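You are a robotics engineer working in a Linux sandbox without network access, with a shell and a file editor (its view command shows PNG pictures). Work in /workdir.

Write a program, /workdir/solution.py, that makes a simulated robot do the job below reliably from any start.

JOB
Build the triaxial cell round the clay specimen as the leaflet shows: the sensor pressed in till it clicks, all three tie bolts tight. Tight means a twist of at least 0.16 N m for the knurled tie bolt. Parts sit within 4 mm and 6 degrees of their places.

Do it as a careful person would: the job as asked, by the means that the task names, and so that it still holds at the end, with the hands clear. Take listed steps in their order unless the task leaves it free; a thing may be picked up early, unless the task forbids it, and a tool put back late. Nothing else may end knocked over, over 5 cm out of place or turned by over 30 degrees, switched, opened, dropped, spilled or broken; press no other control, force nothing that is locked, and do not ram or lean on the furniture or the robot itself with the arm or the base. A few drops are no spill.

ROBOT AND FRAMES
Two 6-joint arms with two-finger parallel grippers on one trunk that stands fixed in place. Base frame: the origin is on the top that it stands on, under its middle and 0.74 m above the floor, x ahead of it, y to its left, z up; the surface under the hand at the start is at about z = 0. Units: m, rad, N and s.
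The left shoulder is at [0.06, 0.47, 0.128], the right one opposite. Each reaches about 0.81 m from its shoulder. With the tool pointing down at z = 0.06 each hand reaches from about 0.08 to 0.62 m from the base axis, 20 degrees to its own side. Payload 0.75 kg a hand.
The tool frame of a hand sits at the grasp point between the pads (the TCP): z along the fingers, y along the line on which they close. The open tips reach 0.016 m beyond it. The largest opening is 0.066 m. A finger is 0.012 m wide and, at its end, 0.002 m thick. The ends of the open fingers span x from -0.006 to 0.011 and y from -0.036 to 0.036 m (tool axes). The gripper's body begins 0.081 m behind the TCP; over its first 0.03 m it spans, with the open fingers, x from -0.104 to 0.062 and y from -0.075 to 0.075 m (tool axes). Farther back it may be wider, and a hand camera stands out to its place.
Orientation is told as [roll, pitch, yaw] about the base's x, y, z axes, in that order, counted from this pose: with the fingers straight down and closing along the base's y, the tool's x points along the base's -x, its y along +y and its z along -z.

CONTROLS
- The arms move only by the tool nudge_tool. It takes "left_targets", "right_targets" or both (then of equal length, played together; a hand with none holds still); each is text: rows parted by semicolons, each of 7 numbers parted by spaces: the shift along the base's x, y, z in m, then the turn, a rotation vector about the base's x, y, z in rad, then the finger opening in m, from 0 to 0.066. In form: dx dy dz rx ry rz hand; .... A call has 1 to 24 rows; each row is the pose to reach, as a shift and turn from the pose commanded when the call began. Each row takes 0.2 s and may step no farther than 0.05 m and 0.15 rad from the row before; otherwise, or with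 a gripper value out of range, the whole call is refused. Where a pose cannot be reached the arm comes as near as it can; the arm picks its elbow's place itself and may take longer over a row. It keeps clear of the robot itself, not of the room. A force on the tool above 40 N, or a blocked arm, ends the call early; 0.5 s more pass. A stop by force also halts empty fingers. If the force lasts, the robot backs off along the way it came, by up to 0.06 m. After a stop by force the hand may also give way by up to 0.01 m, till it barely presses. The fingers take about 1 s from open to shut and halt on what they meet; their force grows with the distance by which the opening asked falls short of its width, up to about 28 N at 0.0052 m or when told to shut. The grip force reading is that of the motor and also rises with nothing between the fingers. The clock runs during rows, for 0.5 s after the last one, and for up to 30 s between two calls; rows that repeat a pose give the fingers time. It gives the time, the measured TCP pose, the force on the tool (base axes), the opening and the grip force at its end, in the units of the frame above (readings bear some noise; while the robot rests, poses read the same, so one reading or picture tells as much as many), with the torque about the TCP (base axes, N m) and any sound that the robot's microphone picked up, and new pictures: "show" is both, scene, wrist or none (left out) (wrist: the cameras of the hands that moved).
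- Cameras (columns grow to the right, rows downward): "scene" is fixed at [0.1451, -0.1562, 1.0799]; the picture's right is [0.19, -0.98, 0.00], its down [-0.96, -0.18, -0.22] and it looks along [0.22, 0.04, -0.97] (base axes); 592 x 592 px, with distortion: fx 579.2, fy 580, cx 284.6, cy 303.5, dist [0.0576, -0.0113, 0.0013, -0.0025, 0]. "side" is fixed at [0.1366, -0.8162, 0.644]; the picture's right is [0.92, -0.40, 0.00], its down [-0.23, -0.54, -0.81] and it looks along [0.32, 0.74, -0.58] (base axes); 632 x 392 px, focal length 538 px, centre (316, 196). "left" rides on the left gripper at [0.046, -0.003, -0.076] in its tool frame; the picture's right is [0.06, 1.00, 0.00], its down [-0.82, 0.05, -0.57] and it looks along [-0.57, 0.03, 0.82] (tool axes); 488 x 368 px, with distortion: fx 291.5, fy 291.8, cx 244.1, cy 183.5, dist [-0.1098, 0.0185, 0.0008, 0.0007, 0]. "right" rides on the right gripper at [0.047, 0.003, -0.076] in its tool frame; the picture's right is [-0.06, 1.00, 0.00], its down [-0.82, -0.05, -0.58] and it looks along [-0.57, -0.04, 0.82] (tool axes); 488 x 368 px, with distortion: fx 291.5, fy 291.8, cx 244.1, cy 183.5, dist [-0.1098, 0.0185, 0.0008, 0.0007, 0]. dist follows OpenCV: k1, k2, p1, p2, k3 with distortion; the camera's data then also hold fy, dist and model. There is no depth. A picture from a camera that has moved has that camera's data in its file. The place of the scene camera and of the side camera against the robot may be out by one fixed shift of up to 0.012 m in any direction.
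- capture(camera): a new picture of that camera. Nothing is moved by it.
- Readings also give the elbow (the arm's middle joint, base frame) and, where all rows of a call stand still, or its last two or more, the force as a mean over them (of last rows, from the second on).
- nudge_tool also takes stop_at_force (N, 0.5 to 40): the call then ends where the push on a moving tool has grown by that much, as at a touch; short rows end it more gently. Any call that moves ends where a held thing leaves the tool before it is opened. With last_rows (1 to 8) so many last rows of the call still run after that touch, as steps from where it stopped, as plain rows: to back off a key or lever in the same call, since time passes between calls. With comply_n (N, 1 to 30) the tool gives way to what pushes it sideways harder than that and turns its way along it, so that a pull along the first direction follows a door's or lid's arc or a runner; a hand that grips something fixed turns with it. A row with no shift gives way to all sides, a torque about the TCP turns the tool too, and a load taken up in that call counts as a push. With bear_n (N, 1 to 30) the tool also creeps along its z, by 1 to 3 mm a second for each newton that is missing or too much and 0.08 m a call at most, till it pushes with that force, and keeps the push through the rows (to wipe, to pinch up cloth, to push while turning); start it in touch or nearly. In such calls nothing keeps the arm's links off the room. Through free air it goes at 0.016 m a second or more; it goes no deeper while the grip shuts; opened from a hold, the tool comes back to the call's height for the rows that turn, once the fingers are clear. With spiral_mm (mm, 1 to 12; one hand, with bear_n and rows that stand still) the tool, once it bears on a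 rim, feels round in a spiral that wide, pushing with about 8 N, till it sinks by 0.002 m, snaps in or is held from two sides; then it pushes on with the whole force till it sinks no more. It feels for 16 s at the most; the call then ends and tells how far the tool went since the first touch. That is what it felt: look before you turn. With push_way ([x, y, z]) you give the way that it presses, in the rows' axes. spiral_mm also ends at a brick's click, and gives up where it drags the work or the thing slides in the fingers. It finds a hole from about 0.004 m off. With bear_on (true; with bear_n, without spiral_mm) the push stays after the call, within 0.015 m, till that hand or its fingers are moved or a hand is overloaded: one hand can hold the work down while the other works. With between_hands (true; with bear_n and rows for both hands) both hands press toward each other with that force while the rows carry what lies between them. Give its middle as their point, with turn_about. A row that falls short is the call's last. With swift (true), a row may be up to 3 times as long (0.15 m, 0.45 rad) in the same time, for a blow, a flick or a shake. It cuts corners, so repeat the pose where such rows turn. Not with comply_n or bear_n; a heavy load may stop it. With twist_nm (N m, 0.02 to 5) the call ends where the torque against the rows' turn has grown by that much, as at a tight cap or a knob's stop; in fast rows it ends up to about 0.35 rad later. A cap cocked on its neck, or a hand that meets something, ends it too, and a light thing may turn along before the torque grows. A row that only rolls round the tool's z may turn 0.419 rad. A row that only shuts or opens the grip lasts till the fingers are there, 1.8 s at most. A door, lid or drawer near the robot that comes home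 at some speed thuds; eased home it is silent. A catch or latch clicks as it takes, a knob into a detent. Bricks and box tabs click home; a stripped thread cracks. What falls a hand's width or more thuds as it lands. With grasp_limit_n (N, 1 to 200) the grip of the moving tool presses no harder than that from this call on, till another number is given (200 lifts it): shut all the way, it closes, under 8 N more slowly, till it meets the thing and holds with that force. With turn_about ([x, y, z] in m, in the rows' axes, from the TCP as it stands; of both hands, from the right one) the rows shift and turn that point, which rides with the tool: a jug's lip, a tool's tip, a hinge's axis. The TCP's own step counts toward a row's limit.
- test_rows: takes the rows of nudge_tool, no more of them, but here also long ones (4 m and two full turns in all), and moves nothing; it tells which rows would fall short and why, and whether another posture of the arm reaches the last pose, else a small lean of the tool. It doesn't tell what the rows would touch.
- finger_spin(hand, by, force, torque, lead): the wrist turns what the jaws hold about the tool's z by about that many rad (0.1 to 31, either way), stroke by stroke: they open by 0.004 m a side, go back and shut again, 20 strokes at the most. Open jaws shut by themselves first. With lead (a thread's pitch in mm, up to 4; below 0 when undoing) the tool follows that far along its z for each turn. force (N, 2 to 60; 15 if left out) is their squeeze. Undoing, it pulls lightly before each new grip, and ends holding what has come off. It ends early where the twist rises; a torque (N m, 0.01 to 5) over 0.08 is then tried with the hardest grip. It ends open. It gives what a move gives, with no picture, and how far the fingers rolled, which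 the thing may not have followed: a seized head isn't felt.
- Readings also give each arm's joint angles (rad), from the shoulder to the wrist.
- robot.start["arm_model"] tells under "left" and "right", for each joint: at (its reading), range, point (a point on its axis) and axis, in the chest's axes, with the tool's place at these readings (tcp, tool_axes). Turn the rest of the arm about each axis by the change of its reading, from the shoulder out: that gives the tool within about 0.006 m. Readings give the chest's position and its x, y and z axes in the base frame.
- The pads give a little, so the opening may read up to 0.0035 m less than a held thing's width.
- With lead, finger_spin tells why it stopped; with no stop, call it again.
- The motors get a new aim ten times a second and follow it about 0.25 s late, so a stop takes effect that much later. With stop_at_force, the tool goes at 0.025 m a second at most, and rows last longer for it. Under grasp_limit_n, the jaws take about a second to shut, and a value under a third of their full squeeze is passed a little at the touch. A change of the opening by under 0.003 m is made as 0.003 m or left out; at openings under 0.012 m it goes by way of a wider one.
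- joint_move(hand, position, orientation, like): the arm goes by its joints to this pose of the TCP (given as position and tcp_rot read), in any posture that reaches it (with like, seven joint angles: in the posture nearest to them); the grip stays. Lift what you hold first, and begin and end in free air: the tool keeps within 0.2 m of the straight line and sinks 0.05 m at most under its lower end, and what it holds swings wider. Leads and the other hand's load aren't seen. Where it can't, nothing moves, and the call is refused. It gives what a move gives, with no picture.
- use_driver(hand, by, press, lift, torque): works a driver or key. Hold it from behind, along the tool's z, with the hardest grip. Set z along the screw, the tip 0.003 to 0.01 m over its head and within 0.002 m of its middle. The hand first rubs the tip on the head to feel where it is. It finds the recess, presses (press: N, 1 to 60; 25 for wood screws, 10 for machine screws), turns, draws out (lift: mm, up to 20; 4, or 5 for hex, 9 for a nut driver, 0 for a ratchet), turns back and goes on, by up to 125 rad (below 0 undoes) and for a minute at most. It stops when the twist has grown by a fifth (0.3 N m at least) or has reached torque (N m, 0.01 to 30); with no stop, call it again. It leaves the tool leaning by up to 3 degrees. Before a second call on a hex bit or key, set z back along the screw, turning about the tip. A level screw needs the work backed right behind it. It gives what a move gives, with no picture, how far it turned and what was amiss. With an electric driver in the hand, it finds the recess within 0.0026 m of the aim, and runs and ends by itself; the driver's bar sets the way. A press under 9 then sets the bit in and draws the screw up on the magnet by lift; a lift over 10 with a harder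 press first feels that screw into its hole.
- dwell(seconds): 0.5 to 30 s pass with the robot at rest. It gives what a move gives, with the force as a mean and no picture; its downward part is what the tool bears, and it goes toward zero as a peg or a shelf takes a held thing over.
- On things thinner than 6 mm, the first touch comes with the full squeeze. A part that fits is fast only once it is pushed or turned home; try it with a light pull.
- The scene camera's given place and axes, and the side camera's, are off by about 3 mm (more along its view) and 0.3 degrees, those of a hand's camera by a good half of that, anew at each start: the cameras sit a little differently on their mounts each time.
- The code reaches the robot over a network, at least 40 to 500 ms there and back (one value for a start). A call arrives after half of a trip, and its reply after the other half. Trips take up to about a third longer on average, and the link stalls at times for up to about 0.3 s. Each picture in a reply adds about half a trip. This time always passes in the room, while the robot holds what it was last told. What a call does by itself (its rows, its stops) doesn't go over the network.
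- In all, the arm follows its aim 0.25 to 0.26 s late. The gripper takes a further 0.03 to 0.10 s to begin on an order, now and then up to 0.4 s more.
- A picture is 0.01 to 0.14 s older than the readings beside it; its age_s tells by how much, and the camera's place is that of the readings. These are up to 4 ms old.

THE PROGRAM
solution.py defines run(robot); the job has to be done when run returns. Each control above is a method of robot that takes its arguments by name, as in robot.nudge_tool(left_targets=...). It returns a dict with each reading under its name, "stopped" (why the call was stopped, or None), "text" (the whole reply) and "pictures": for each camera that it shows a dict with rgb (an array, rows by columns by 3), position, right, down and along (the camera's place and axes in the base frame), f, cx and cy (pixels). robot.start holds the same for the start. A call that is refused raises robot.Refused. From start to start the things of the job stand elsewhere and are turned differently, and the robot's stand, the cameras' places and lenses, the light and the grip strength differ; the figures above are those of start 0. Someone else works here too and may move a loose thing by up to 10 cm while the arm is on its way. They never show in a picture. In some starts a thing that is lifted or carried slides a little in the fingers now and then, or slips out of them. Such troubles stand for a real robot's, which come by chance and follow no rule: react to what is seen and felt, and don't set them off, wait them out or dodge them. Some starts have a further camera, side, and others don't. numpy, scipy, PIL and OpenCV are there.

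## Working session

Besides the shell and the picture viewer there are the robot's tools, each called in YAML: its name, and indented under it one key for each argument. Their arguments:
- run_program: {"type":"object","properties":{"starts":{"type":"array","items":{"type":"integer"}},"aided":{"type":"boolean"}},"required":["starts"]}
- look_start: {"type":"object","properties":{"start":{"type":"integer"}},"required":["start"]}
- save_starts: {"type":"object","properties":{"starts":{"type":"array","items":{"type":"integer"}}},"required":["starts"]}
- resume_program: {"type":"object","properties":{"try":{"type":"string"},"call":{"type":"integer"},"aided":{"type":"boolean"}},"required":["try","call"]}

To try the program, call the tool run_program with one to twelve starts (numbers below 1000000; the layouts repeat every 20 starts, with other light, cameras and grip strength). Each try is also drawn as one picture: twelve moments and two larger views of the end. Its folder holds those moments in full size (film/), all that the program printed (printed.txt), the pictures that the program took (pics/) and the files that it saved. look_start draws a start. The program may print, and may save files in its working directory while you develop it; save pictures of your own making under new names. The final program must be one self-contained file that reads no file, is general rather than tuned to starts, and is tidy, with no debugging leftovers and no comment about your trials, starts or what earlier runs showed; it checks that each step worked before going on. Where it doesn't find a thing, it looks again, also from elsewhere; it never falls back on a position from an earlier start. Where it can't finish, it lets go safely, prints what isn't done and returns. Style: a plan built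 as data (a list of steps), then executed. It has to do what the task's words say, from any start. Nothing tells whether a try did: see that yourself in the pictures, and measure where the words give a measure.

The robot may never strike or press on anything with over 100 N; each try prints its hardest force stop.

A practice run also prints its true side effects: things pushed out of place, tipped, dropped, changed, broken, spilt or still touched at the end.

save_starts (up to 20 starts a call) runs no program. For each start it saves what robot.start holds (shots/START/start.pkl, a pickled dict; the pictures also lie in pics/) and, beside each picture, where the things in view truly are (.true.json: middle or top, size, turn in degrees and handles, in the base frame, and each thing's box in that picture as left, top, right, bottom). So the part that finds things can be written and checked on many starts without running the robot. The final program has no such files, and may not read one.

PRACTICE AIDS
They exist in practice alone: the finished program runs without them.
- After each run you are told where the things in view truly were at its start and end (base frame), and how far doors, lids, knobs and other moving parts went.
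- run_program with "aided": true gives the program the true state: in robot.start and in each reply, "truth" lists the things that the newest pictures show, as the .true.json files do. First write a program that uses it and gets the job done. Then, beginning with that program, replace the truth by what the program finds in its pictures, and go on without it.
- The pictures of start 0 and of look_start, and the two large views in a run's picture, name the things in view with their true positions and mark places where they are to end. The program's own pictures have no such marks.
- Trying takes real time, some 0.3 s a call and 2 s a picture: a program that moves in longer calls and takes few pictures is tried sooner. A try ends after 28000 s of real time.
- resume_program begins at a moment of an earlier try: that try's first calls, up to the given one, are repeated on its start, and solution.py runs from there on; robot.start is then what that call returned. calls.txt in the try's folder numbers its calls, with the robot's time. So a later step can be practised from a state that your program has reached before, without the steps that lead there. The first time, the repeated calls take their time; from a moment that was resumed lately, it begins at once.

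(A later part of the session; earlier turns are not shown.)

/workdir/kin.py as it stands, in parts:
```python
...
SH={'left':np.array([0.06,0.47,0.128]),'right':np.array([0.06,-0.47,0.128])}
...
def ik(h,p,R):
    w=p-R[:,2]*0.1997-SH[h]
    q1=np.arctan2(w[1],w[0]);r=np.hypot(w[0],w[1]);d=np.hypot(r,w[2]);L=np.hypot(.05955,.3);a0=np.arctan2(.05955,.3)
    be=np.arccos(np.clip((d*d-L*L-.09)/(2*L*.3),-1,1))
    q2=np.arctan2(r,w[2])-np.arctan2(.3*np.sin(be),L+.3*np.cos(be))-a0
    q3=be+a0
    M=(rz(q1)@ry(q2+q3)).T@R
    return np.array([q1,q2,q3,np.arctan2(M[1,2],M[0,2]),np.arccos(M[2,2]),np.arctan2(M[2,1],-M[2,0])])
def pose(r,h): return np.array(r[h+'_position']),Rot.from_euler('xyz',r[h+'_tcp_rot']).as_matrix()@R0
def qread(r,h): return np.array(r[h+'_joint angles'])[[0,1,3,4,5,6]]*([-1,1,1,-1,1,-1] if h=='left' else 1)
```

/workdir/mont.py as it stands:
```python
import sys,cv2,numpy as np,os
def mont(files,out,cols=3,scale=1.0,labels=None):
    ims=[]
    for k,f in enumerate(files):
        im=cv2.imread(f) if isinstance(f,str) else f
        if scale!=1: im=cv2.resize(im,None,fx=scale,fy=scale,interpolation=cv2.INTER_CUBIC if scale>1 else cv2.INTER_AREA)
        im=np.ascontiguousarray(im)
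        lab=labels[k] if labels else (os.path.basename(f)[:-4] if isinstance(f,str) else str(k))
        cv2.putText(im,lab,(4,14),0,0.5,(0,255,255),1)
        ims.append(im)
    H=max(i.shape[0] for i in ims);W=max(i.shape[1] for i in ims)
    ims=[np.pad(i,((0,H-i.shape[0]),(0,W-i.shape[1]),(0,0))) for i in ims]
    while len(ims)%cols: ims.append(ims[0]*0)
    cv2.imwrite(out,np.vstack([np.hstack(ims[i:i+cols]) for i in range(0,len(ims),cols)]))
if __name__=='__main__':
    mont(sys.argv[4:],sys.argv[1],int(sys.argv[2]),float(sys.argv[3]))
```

View /workdir/v/a.png

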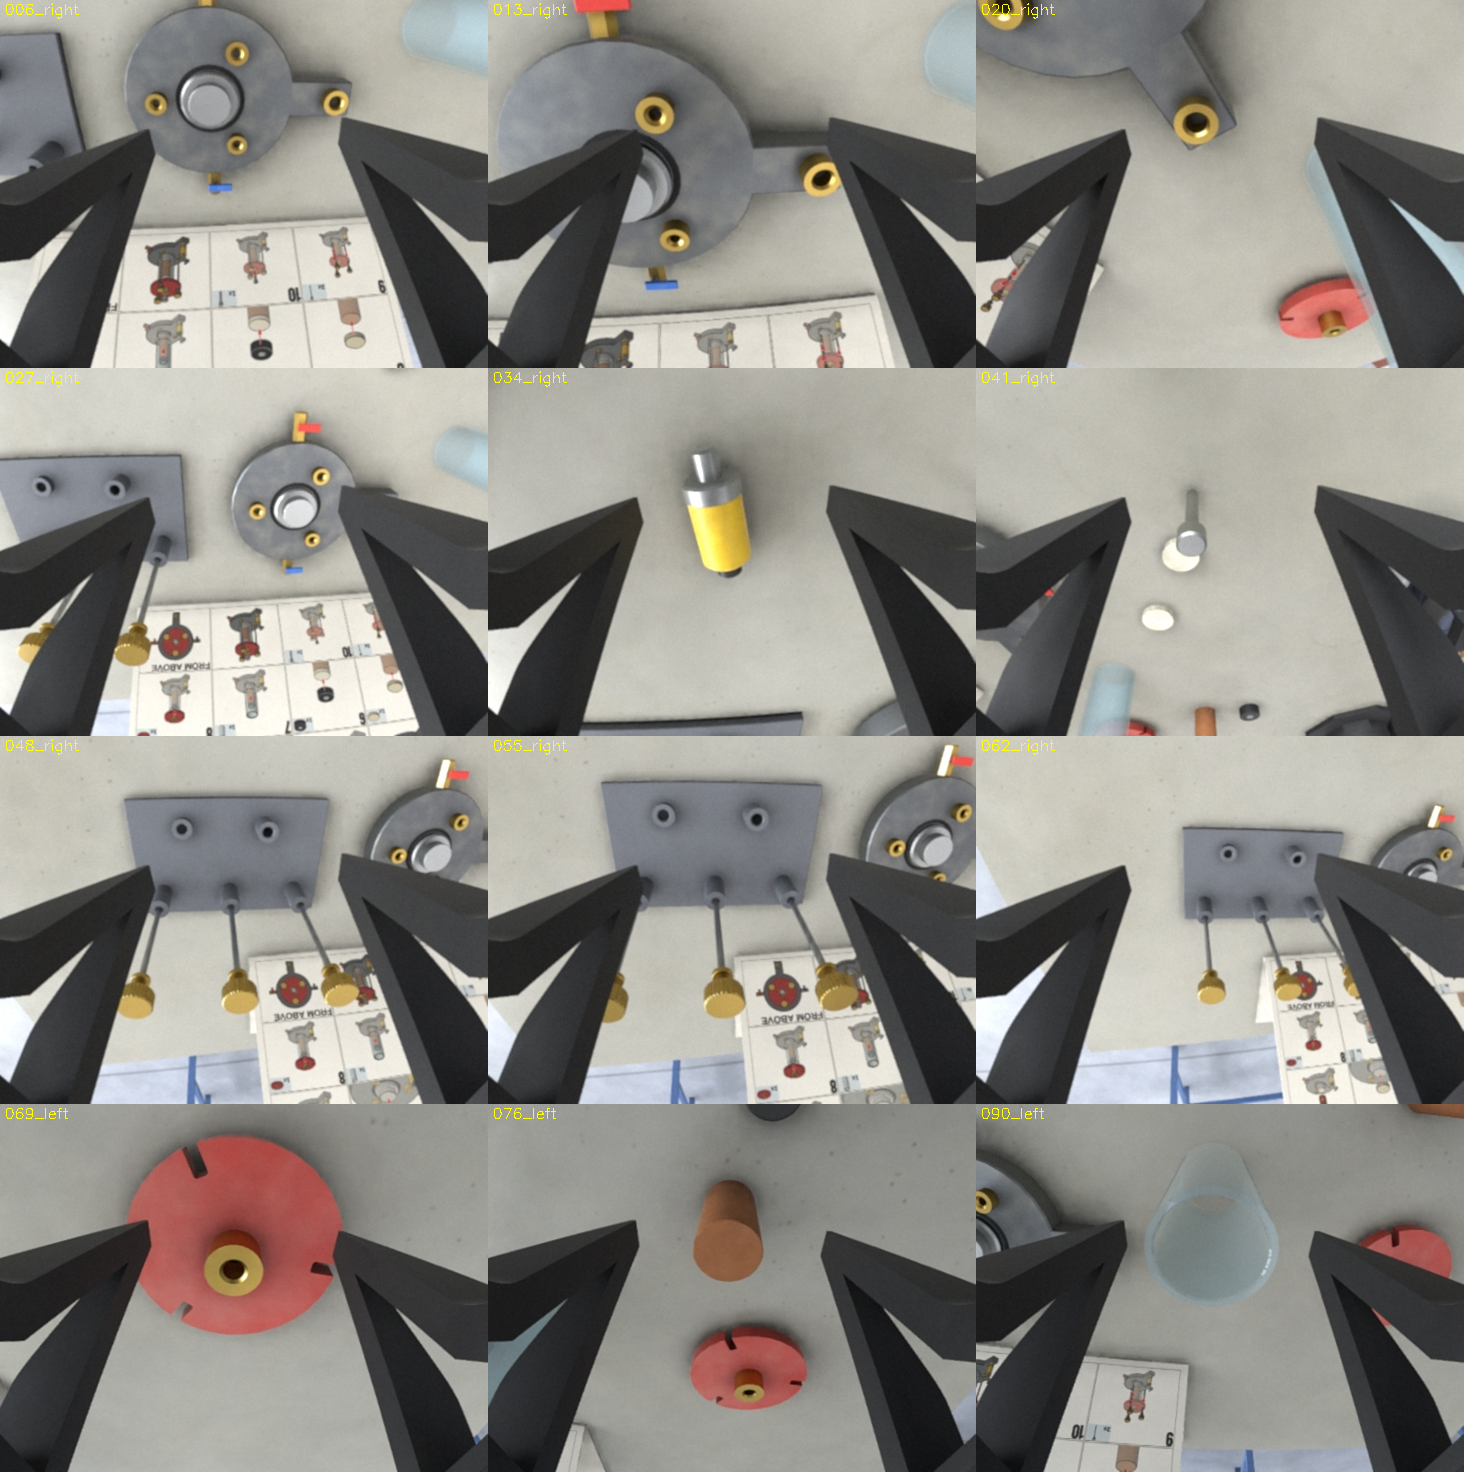

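View /workdir/v/leaf.png

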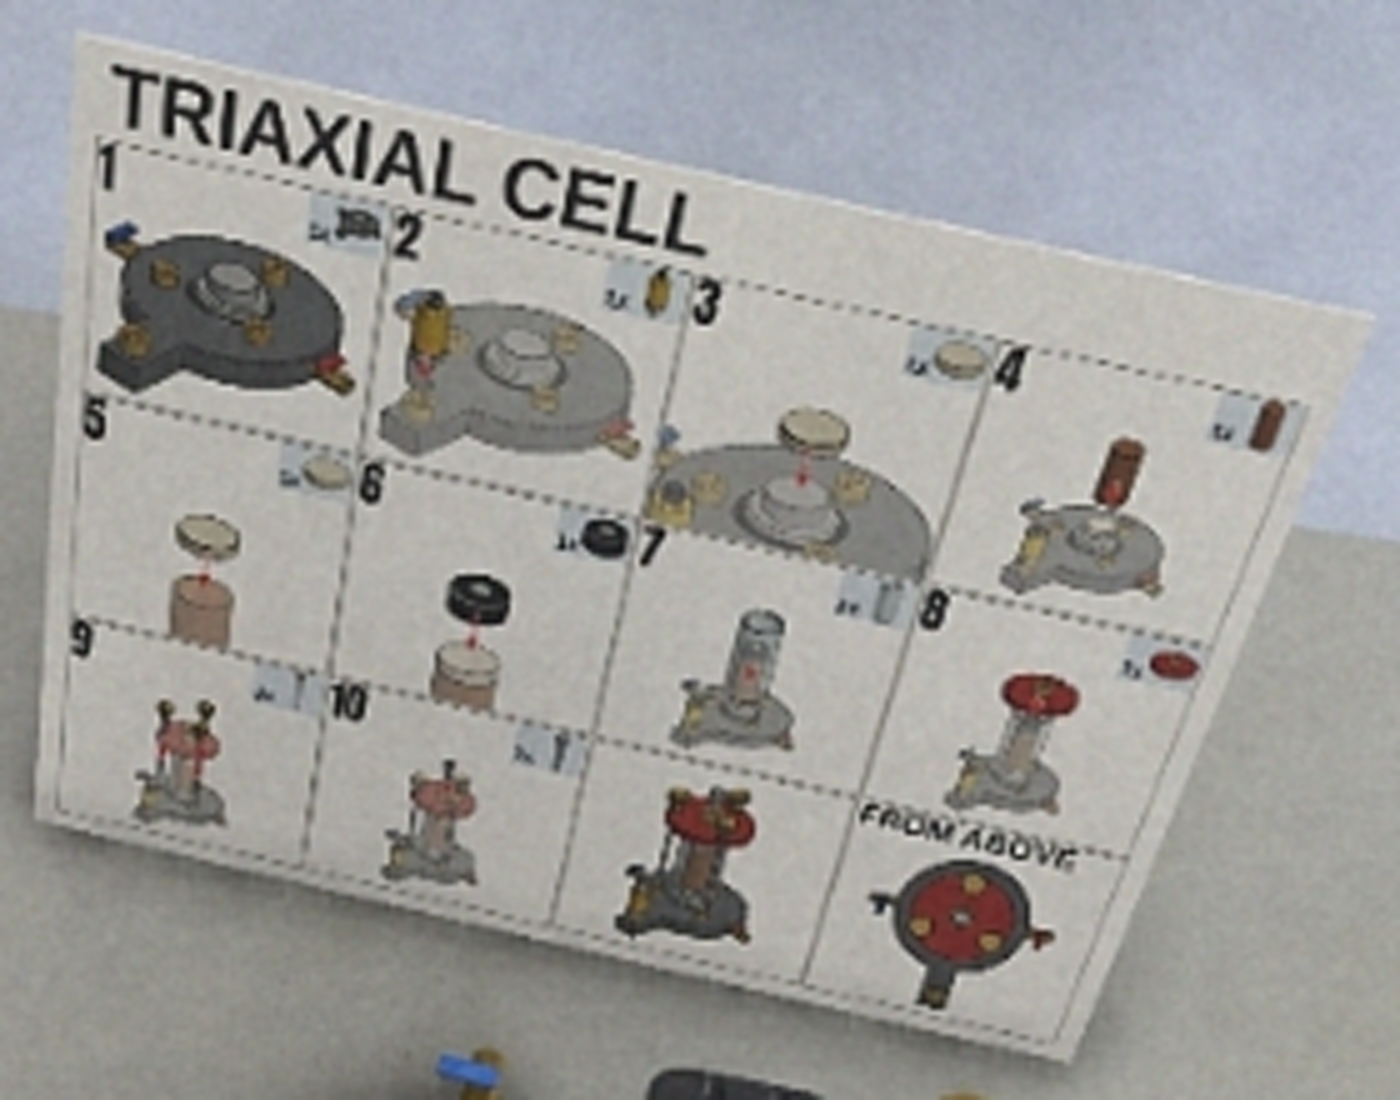

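```bash
cd /workdir; python3 -c "
import pickle,numpy as np
from kin import *
np.set_printoptions(precision=4,suppress=True,linewidth=200)
s=pickle.load(open('shots/0/start.pkl','rb'))
print(s.keys());print(s['arm_model']['right']);print(s['text'][:1500])
print({k:(v if k!='rgb' else 0) for k,v in s['pictures']['right'].items()})
for i in range(20):
    s=pickle.load(open(f'shots/{i}/start.pkl','rb'))
    o=[]
    for h in SH:
        p,R=pose(s,h);o+=list((ik(h,p,R)-qread(s,h))*1000)
    print(i,np.round(o,1),s['left_position'],s['right_position'],np.round(s['pictures']['scene']['position'],2),'side' in s['pictures'])
"; ls runs/004_start3 runs/005_start6; head -c 1500 runs/004_start3/printed.txt; cat fr1.py
```

```text
dict_keys(['stopped', 'text', 'time_s', 'left_position', 'left_tcp_rot', 'left_ft_force', 'left_wrist_torque', 'left_opening', 'left_gripper_force', 'left_joint angles', 'left_elbow', 'right_position', 'right_tcp_rot', 'right_ft_force', 'right_wrist_torque', 'right_opening', 'right_gripper_force', 'right_joint angles', 'right_elbow', 'chest position', 'chest axes', 'pictures', 'arm_model'])
{'at': [0.86115, 0.03718, 0.0, 1.26501, -0.00244, 1.84761, 0.86027], 'range': [[-3.05433, 3.05433], [-1.81514, 1.22173], [0.0, 0.0], [0.03491, 3.10669], [-3.05433, 3.05433], [-1.8326, 2.19911], [-3.05433, 3.05433]], 'point': [[0.06, -0.47, -0.048], [0.06, -0.47, 0.0], [0.06, -0.47, 0.0], [0.1061, -0.4164, 0.2976], [0.2317, -0.2701, 0.3507], [0.2945, -0.197, 0.3772], [0.2942, -0.1978, 0.2725]], 'axis': [[0.0, 0.0, 1.0], [-0.7586, 0.6516, 0.0], [0.0, 0.0, 0.0], [-0.7586, 0.6516, 0.0], [0.6282, 0.7313, 0.2654], [-0.7581, 0.6521, -0.0023], [-0.0035, -0.0077, -1.0]], 'slides': [False, False, False, False, False, False, False], 'tcp': [0.2939, -0.1985, 0.1775], 'tool_axes':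 [[-1.0, 0.0006, 0.0027], [0.0006, 1.0, -0.0077], [-0.0027, -0.0077, -1.0]]}
time_s: 0.0
left_position: [0.2805, 0.0756, 0.2813]
left_tcp_rot: [0.013, 0.005, -0.002]
left_ft_force: [-1.0, 0.3, 0.1]
left_wrist_torque: [0.05, 0.02, -0.03]
left_opening: 0.0661
left_gripper_force: 0.1
left_joint angles: [1.061, 0.398, 0.0, 0.834, 0.0, 1.923, 1.059]
left_elbow: [0.144, 0.32, 0.381]
right_position: [0.2938, -0.1985, 0.3055]
right_tcp_rot: [-0.007, 0.004, 0.0]
right_ft_force: [1.1, -0.3, -0.2]
right_wrist_torque: [-0.03, -0.01, 0.0]
right_opening: 0.0661
right_gripper_force: 0.1
right_joint angles: [0.86, 0.037, 0.0, 1.265, -0.002, 1.848, 0.86]
right_elbow: [0.1058, -0.416, 0.4258]
chest position: [-0.0001, 0.0002, 0.1283]
chest axes: [[1.0, -0.0002, 0.0], [0.0002, 1.0, 0.0], [0.0, 0.0, 1.0]]
{'position': array([ 0.2484, -0.1953,  0.3814]), 'right': array([ 0.0601,  0.9981, -0.0083]), 'down': array([ 0.8181, -0.0445,  0.5732]), 'along': array([ 0.5718, -0.0413, -0.8193]), 'f': 291.5, 'cx': 244.1, 'cy': 183.5, 'fy': 291.8, 'dist': array([-0.1098,  0.0185,  0.0008,  0.0007,  0.    ]), 'model': 'radial', 'age_s': 0.047, 'rgb': 0}
0 [-0.9  2.2 -2.8  2.1  1.  -0.1  0.7  0.1  0.1  0.4 -0.7  0.3] [0.2805, 0.0756, 0.2813] [0.2938, -0.1985, 0.3055] [ 0.15 -0.16  1.08] True
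1 [ 0.2  0.5 -1.1  0.1  0.4 -1.8 -0.4 -0.8  2.1 -1.7 -0.8  1.1] [0.3151, 0.1628, 0.2814] [0.271, -0.104, 0.2812] [0.17 0.25 1.09] True
2 [-0.6 -0.9  0.5  0.7 -0.9 -2.4  1.   0.2  0.2 -1.8 -0.9 -0.4] [0.2722, 0.1007, 0.2818] [0.3051, -0.1812, 0.2817] [ 0.14 -0.06  1.13] True
3 [ 0.4  0.1 -0.9  0.3 -0.2 -1.5 -1.4  1.  -0.4  0.1  0.8  0.6] [0.3201, 0.1525, 0.2816] [0.2724, -0.1, 0.2814] [ 0.73 -0.03  1.47] True
4 [ 0.6 -0.7 -0.9  0.5 -1.7 -2.2 -0.4 -0.9  0.8 -1.1 -0.5 -0.2] [0.2819, 0.0701, 0.2816] [0.3148, -0.163, 0.2817] [-0.03 -0.12  1.43] True
5 [-0.2 -0.7  0.3  1.6 -1.2 -2.5  0.8  0.  -1.6 -1.6  0.1  0.3] [0.294, 0.1981, 0.2823] [0.2771, -0.0861, 0.2814] [-0.18 -0.01  1.36] True
6 [ 1.3  0.2 -1.4  0.4  1.2 -0.5  0.3  0.3 -1.2  0.2  0.4  0.4] [0.3152, 0.1635, 0.2822] [0.277, -0.0878, 0.2811] [ 0.05 -0.12  1.41] True
7 [-1.5  0.3  1.2  0.6 -1.  -0.8 -1.   0.2 -0.1  0.1 -0.6 -1. ] [0.3171, 0.1582, 0.2821] [0.2724, -0.0997, 0.2814] [0.07 0.03 1.14] True
8 [-2.  -0.4 -0.1  2.3 -0.6 -0.9  0.6  1.3 -1.  -0.2  1.1  1.4] [0.2585, 0.1319, 0.3167] [0.2822, -0.0674, 0.2811] [ 0.06 -0.33  1.08] True
9 [-0.7  0.8 -0.7  0.8  0.1 -0.4 -0.7 -0.3  1.7 -0.4 -0.5  1.2] [0.2804, 0.0754, 0.2808] [0.314, -0.1633, 0.282] [-0.07 -0.23  1.08] True
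10 [ 0.7 -0.5 -0.5  0.8 -1.3  0.4  1.6 -0.2  0.4 -1.1 -2.5  2.3] [0.2745, 0.0945, 0.2818] [0.312, -0.1682, 0.2817] [ 0.06 -0.01  1.08] True
11 [ 0.7  0.5 -0.6  0.8 -1.1  1.   0.1  0.5 -0.4 -1.2  2.2  1.2] [0.33, 0.1298, 0.2815] [0.3235, -0.1456, 0.2823] [0.33 0.02 1.1 ] True
12 [-1.4 -1.   0.4 -0.  -1.  -1.3  0.8 -0.4  0.3  0.1  0.6  2.8] [0.3279, 0.1349, 0.2818] [0.2702, -0.1054, 0.2815] [0.11 0.19 1.05] True
13 [ 0.3 -0.6  2.1  0.7 -2.8  0.5  0.3 -1.8  2.1 -0.4 -1.3  1.2] [0.2738, 0.0969, 0.2814] [0.3105, -0.1706, 0.2822] [ 0.06 -0.38  1.08] True
14 [-1.1  0.6 -1.2  0.6 -0.2 -0.4  0.5 -0.8  1.8 -1.1 -2.   2.2] [0.3274, 0.1353, 0.2814] [0.3274, -0.1351, 0.282] [0.49 0.28 1.37] True
15 [-0.9  0.7  0.7  0.8 -1.  -0.3 -0.5 -1.1 -0.6  0.1 -1.2  1.9] [0.2988, 0.1907, 0.2827] [0.3594, -0.6799, 0.2707] [ 0.08 -0.31  1.2 ] True
16 [-0.7 -0.3 -0.3  1.   0.4 -0.4 -0.7 -1.2  1.8 -0.4 -0.6 -0.8] [0.3187, 0.1563, 0.2818] [0.3159, -0.161, 0.2816] [ 0.1  -0.09  1.07] True
17 [-0.2  0.2 -1.1  0.6 -0.1  0.   0.2 -1.   1.3  0.7 -1.6 -1.1] [0.2821, 0.069, 0.2814] [0.3261, -0.1392, 0.2816] [0.2  0.03 1.08] True
18 [-0.3  0.2 -1.5  2.  -1.  -1.8 -0.6 -0.7  0.8 -1.4 -0.5  0.6] [0.3156, 0.1625, 0.2822] [0.2757, -0.0907, 0.2814] [0.09 0.27 1.14] True
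19 [-0.4 -0.  -1.3  0.5 -0.6  0.3 -0.1 -1.6  0.5 -0.8 -1.1  1.6] [0.2941, 0.1974, 0.2829] [0.3291, -0.1305, 0.2814] [ 0.56 -0.17  1.08] True
runs/004_start3:
calls.txt
film
film.png
log.pkl
pics
printed.txt
solution.py

runs/005_start6:
calls.txt
film
film.png
pics
printed.txt
solution.py
from kin import *
import pickle,glob
np.set_printoptions(precision=1,suppress=True,linewidth=200)
st,L=pickle.load(open(glob.glob('runs/004_start3/log.pkl')[0],'rb'))
E=[]
for k,h,c,r in L:
    q=ik(h,*pose(r,h));qc=ik(h,*c)
    E.append((k,h,q,qc,np.r_[r[h+'_ft_force'],r[h+'_wrist_torque']],r['time_s'],qread(r,h),pose(r,h),c))
idx=[i for i,e in enumerate(E) if e[0]=='go0']
for a in idx[::20]:
    S=E[a-6:a+120];h=S[0][1]
    err=np.array([e[3]-e[2] for e in S]);W=np.array([e[4] for e in S])
    X=np.c_[err,np.ones(len(err))]
    C=np.linalg.lstsq(X,W,rcond=None)[0]
    J=jac(h,S[0][2])
    print(h,'res',np.std(W-X@C,0)*10,'\nJ^T A');print(J.T@C[:6].T); print('A');print(C.T)
    print('zero-force err',-np.linalg.solve(C[:6].T,C[6])*1000)
S=[e for e in E if e[1]=='right']
print('cart-joint',np.std([e[2]-e[6] for e in S],0)*1000,np.mean([e[2]-e[6] for e in S],0)*1000)
for e in E[5:11]: print(e[7][0]*1000,e[6]*1000)
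S=[(E[i-1],e,E[i+1]) for i,e in enumerate(E) if e[0]=='gor'][:14]
for a,b,c in S: print((b[2]-a[2])*1000,(b[3]-b[2])*1000,(c[3]-c[2])*1000)
```

```bash
cd /workdir; python3 fr1.py 2>&1 | head -70; cat runs/005_start6/printed.txt | cut -c1-260; cat runs/005_start6/calls.txt | head -20 | cut -c1-200
```

```text
right res [17.7 27.3 23.6  1.6  1.1  0.3] 
J^T A
[[ -71.7   -1.    -2.5  -11.9    4.6   12.8]
 [  -2.7  -44.9 -175.6  -32.6 -121.    -7.2]
 [ -11.7   44.3 -337.2  -72.6 -314.6  -20.9]
 [ -35.2    0.4   -3.7  -22.2   -2.7    0.9]
 [ -15.3   58.9 -170.4  -41.6 -184.4  -18.7]
 [  -1.6   -0.2   -2.5   -3.8   -0.2   -3.1]]
A
[[ 160.9 -167.   453.3  131.2  473.    10.     3.7]
 [ -74.6 -247.9  636.2  129.1  705.4   55.7    5.9]
 [ -10.3   31.2  603.5  114.3  485.1   10.9    4.3]
 [   8.     0.3    6.    -4.9    5.8    4.6   -0.1]
 [  -5.9    0.4   -0.1  -14.1   -4.7   -7.6   -0.1]
 [   1.8    0.2    2.9    2.7    0.3    3.     0. ]]
zero-force err [  5.9   4.4  -4.8 -12.4  -0.3   8.8]
right res [14.3 12.8 20.3  1.2  1.2  0.3] 
J^T A
[[  -7.7    1.3   -6.6  -11.     7.2    0.6]
 [  -7.4  -41.9 -107.4  -17.2  -44.3    3.8]
 [ -71.5   64.1 -285.9  -94.  -180.2   35.9]
 [ -16.1    0.6   -1.1  -26.3    8.6    1.5]
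 [ -27.7   68.4 -104.2  -35.6 -104.9   17. ]
 [   2.8    0.6    0.    -2.5   -0.7   -2.2]]
A
[[ 146.  -268.2  368.6  191.7  281.7  -65.1    4.7]
 [ 110.8 -229.3  292.6  108.5  283.4  -67.4    4.3]
 [ 155.3   -3.2  630.2  205.7  271.4  -67.9    0.4]
 [ -17.2    0.5    3.4  -19.8   16.8    3.9    0. ]
 [  -0.2   -1.9    3.1   -3.3  -13.    -0.2   -0.2]
 [  -4.    -0.6    0.4    1.     1.1    2.4    0.1]]
zero-force err [ 27.3   7.8   8.6 -22.3 -10.6  38.1]
left res [21.5 31.7 27.4  1.9  1.1  0.2] 
J^T A
[[ -61.9   -2.   -11.2  -34.6   -6.9   -8.4]
 [ -80.4  -45.4 -140.8  -71.2  -59.5   -2.7]
 [-187.2   60.4 -263.3 -168.9 -179.3   -5. ]
 [ -36.    -2.4    4.7  -25.9    2.8   -6.5]
 [-101.6   73.9 -140.4  -75.6 -135.8   -2.7]
 [  -3.7   -0.1    0.3   -4.3    0.    -4.2]]
A
[[ 144.3 -206.6  309.2  183.4  258.   -18.8    1.5]
 [-483.9  292.4 -496.6 -430.4 -401.8  -25.3   -1.9]
 [ 308.3   27.7  438.   332.6  168.1    7.7    0.8]
 [  -5.1    2.2  -10.9   11.6  -29.7   -1.    -0.2]
 [   6.8    2.2  -14.    20.9  -23.9    0.4   -0.2]
 [   3.     0.1   -0.4    4.1   -0.9    4.2   -0. ]]
zero-force err [-2.   3.6 -6.7  7.8  0.4 -5.2]
cart-joint [0.8 0.9 1.  0.9 1.  1. ] [-0.  -0.4  0.4 -0.3 -0.9  0.8]
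[ 298.1 -124.   234.2] [ 979.  152. 1360.  -23. 1550.  456.]
[ 298.2 -123.8  234.4] [ 979.  152. 1358.  -24. 1550.  456.]
[ 298.3 -123.5  234.6] [ 979.  154. 1358.  -24. 1550.  456.]
[ 298.5 -123.2  235. ] [ 979.  154. 1356.  -24. 1550.  456.]
[ 298.6 -122.8  235.2] [ 981.  155. 1354.  -24. 1550.  456.]
[ 298.8 -122.5  234.8] [ 981.  157. 1353.  -24. 1552.  456.]
[ 11.4  18.9   6.8 -51.7  37.3  20.4] [  8.2  18.4   2.1 -13.7   1.6  11.9] [  6.1  16.7   1.4 -11.    0.3   9.7]
[-34.6   0.4   5.5  62.2 -33.2   5.1] [ 5.4  6.6 -2.8 -9.3 -1.6  8.7] [  6.4   7.6  -5.5 -11.1   1.1   9.7]
[ -4.1  -3.9 -26.1  10.    1.9 -26.9] [  2.5 -18.3 -13.3  -8.9  -0.4   3.1] [  2.5 -16.  -13.7  -8.1   1.7   3.2]
[ -5.3  -2.7   2.4 -25.9  46.8  39.9] [  5.9 -17.1   3.5 -17.1   5.1  15.2] [  5.2 -15.1   1.4 -10.8   4.1  10.5]
[-74.9 -65.3   4.   -2.3 -40.3 -25.3] [  2.9 -15.1 -10.  -14.4   1.1   4.2] [  4.  -14.7  -7.2 -13.8  -1.2   3.5]
[190.2   1.5  -2.3  92.8  12.2  19.3] [  7.   14.8 -13.   -8.1   4.    2. ] [  5.4  14.3 -11.7  -7.9   3.2   0.4]
[-100.6   -0.7    9.5  -70.   -63.3  -51.3] [  0.8  -6.4   0.6 -15.2  -8.5  -2.1] [  4.   -5.   -3.1 -14.9  -4.3   1.1]
[12.7  7.6 -2.3 -2.8 39.   3.7] [  9.   15.5 -11.4 -12.7   7.3   4.5] [  9.8  15.8 -11.8 -14.6   8.3   5.4]
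[ 30.3  72.2   4.6 -37.9  34.7  -1.4] [  6.2  17.    0.3 -13.3   1.4   6.9] [  5.6  14.4   0.1 -13.6  -1.1   6.5]
[  9.7 -40.2  15.5  26.5 -72.8   5.8] [  7.4 -23.9   8.3  -8.1  -7.6   8.2] [  6.7 -20.9   6.5  -9.5  -2.5   7.8]
[-28.3  18.5 -58.2 -37.1  54.   -2.5] [  2.   14.4 -11.1 -15.9   1.4   4.1] [  4.1  13.1  -8.4 -16.1   0.1   6.3]
[  4.6  16.7 -20.1  47.7  32.8   4.3] [  6.7  15.8 -15.   -9.3   8.3   8.9] [  6.3  14.8 -13.   -9.3   7.2   8.5]
[-36.5   0.2  57.6  24.8 -48.3 -39.8] [ 1.  14.4  5.5 -8.4 -7.3  1. ] [  1.4  12.9   5.3 -10.4  -8.   -0.6]
[ 22.3 -14.8  22.4 -22.4 -55.9   5.1] [  7.1 -20.3   3.7 -16.   -3.5   5.7] [  6.4 -19.9   3.6 -16.6  -4.7   7. ]
[0.25 0.4  0.28] [-2.1  1.1  4. ] [ 12.  -9.  -7. -11.  10.   8.] [7.3, -5.0, 4.8] 0.0659 0.0 None []
[ 0.392 -0.091  0.2  ] [-1.1 -2.2 -4.7] [-10.   6.   1.  26.  14. -21.] [10.6, 12.5, 4.7] 0.0659 0.0 None []
[ 0.472 -0.011  0.1  ] [-1.1 -3.2 -3.5] [ -3.  -9.  28.   1. -16.  -3.] [-13.3, -15.1, -2.5] 0.0659 0.1 None []
[ 0.472 -0.011  0.075] [-0.9  0.6  0.5] [  3.  -6.  10.  -5. -11.   8.] [5.3, 3.5, 5.4] 0.0551 0.0 None []
[([0.474, -0.037, 0.021], 4.0, 0)]
[ 0.472 -0.011  0.046] [-0.6 -0.3  0.2] [-1. -4.  7.  5. -5. -1.] [3.1, 4.9, 5.2] 0.0551 0.0 None []
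[([0.474, -0.037, 0.021], 4.0, 0)]
[ 0.471 -0.011  0.046] [ 3.  -2.   0.2] [ -6.   1.  -1.   0.  -1. -22.] [-2.2, -4.4, 5.7] 0.0348 33.1 None []
[ 0.471 -0.011  0.046] [ 2.9 -2.3  0.1] [-4.  1. -2. -7.  1. -6.] [9.7, 5.8, -8.1] 0.0348 33.3 None []
[([0.474, -0.037, 0.021], 4.0, 0)]
[ 0.452 -0.031  0.046] [19.6 15.8  0.4] [  -7.   79. -139.    0.   43.    3.] [-13.5, -13.8, -5.8] 0.0348 32.6 stopped in row 4 (right hand): the force on the tool passed its limit at 40 N (the readings are from after the stop); the commanded pose is now the m
[([0.473, -0.038, 0.021], 5.0, 0)]
[ 0.432 -0.051  0.046] [36.8 33.2  0.3] [  -9.  145. -250.   -1.   68.   -9.] [-12.2, -12.8, -3.1] 0.0348 32.1 stopped in row 4 (right hand): the force on the tool passed its limit at 40 N (the readings are from after the stop); the commanded pose is now the m
[([0.472, -0.039, 0.021], 6.0, 0)]
[ 0.432 -0.051  0.07 ] [ 34.5  31.3 -23.8] [  -9.  163. -189.    4.  -20.  -12.] [-11.2, -13.0, -2.6] 0.0346 32.5 stopped in row 4 (right hand): the force on the tool passed its limit at 40 N (the readings are from after the stop); the commanded pose is now th
[([0.471, -0.04, 0.021], 6.0, 0)]
[ 0.412 -0.071  0.07 ] [ 52.4  49.6 -23.9] [ -12.  234. -299.    3.    4.  -12.] [-9.1, -12.3, -1.1] 0.0346 32.5 stopped in row 5 (right hand): the force on the tool passed its limit at 40 N (the readings are from after the stop); the commanded pose is now the
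[([0.47, -0.041, 0.021], 7.0, 0)]
[ 0.412 -0.071  0.046] [35.1 29.7 -5.3] [ -14.  131. -199.   10.   34.  -21.] [4.9, 4.8, 2.9] 0.0 25.5 stopped in row 7 (right hand): the held thing left the tool; the commanded pose is now the measured one ['stops so far: 4, the hardest at 40 N', 'stopped in 
[([0.47, -0.041, 0.021], 7.0, 0)]
[ 0.447 -0.041  0.041] [ 1.9 -0.7  0.4] [-4.  1. -1.  2. -2. -1.] [2.5, 1.4, 0.2] 0.0548 0.0 None ['stops so far: 4, the hardest at 40 N']
[ 0.447 -0.041  0.041] [-1.8 -1.7 -1.2] [ 1.  0. -0. -3. 14.  3.] [-3.0, -4.7, -0.7] 0.0548 0.0 None ['stops so far: 4, the hardest at 40 N']
[ 0.412 -0.071  0.15 ] [ 3.   2.  -9.3] [ -1.  28. -16.  -4.   6.   1.] [3.4, 1.9, -5.2] 0.0548 0.0 None ['stops so far: 4, the hardest at 40 N']
[([0.47, -0.041, 0.021], 7.0, 0)]
1 2.8 s nudge_tool
2 5.7 s nudge_tool
3 7.8 s nudge_tool
4 9.3 s nudge_tool
5 9.4 s capture
6 11.2 s nudge_tool
7 11.4 s capture
8 13.3 s nudge_tool
9 14.8 s nudge_tool
10 15.0 s capture
11 16.4 s nudge_tool
12 16.5 s capture
13 18.1 s nudge_tool
14 18.2 s capture
15 19.8 s nudge_tool
16 19.9 s capture
17 21.5 s nudge_tool
18 21.7 s capture
19 24.1 s nudge_tool
20 24.3 s capture
```

```bash
cd /workdir; python3 - <<'E'
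import cv2
from mont import mont
ims=[]
for i in (0,3,4,7,9,15):
    ims.append(cv2.imread(f'shots/{i}/pics/000_side.png'))
mont(ims,'v/a.png',2,1.2)
E
```

```text
(no output)
```

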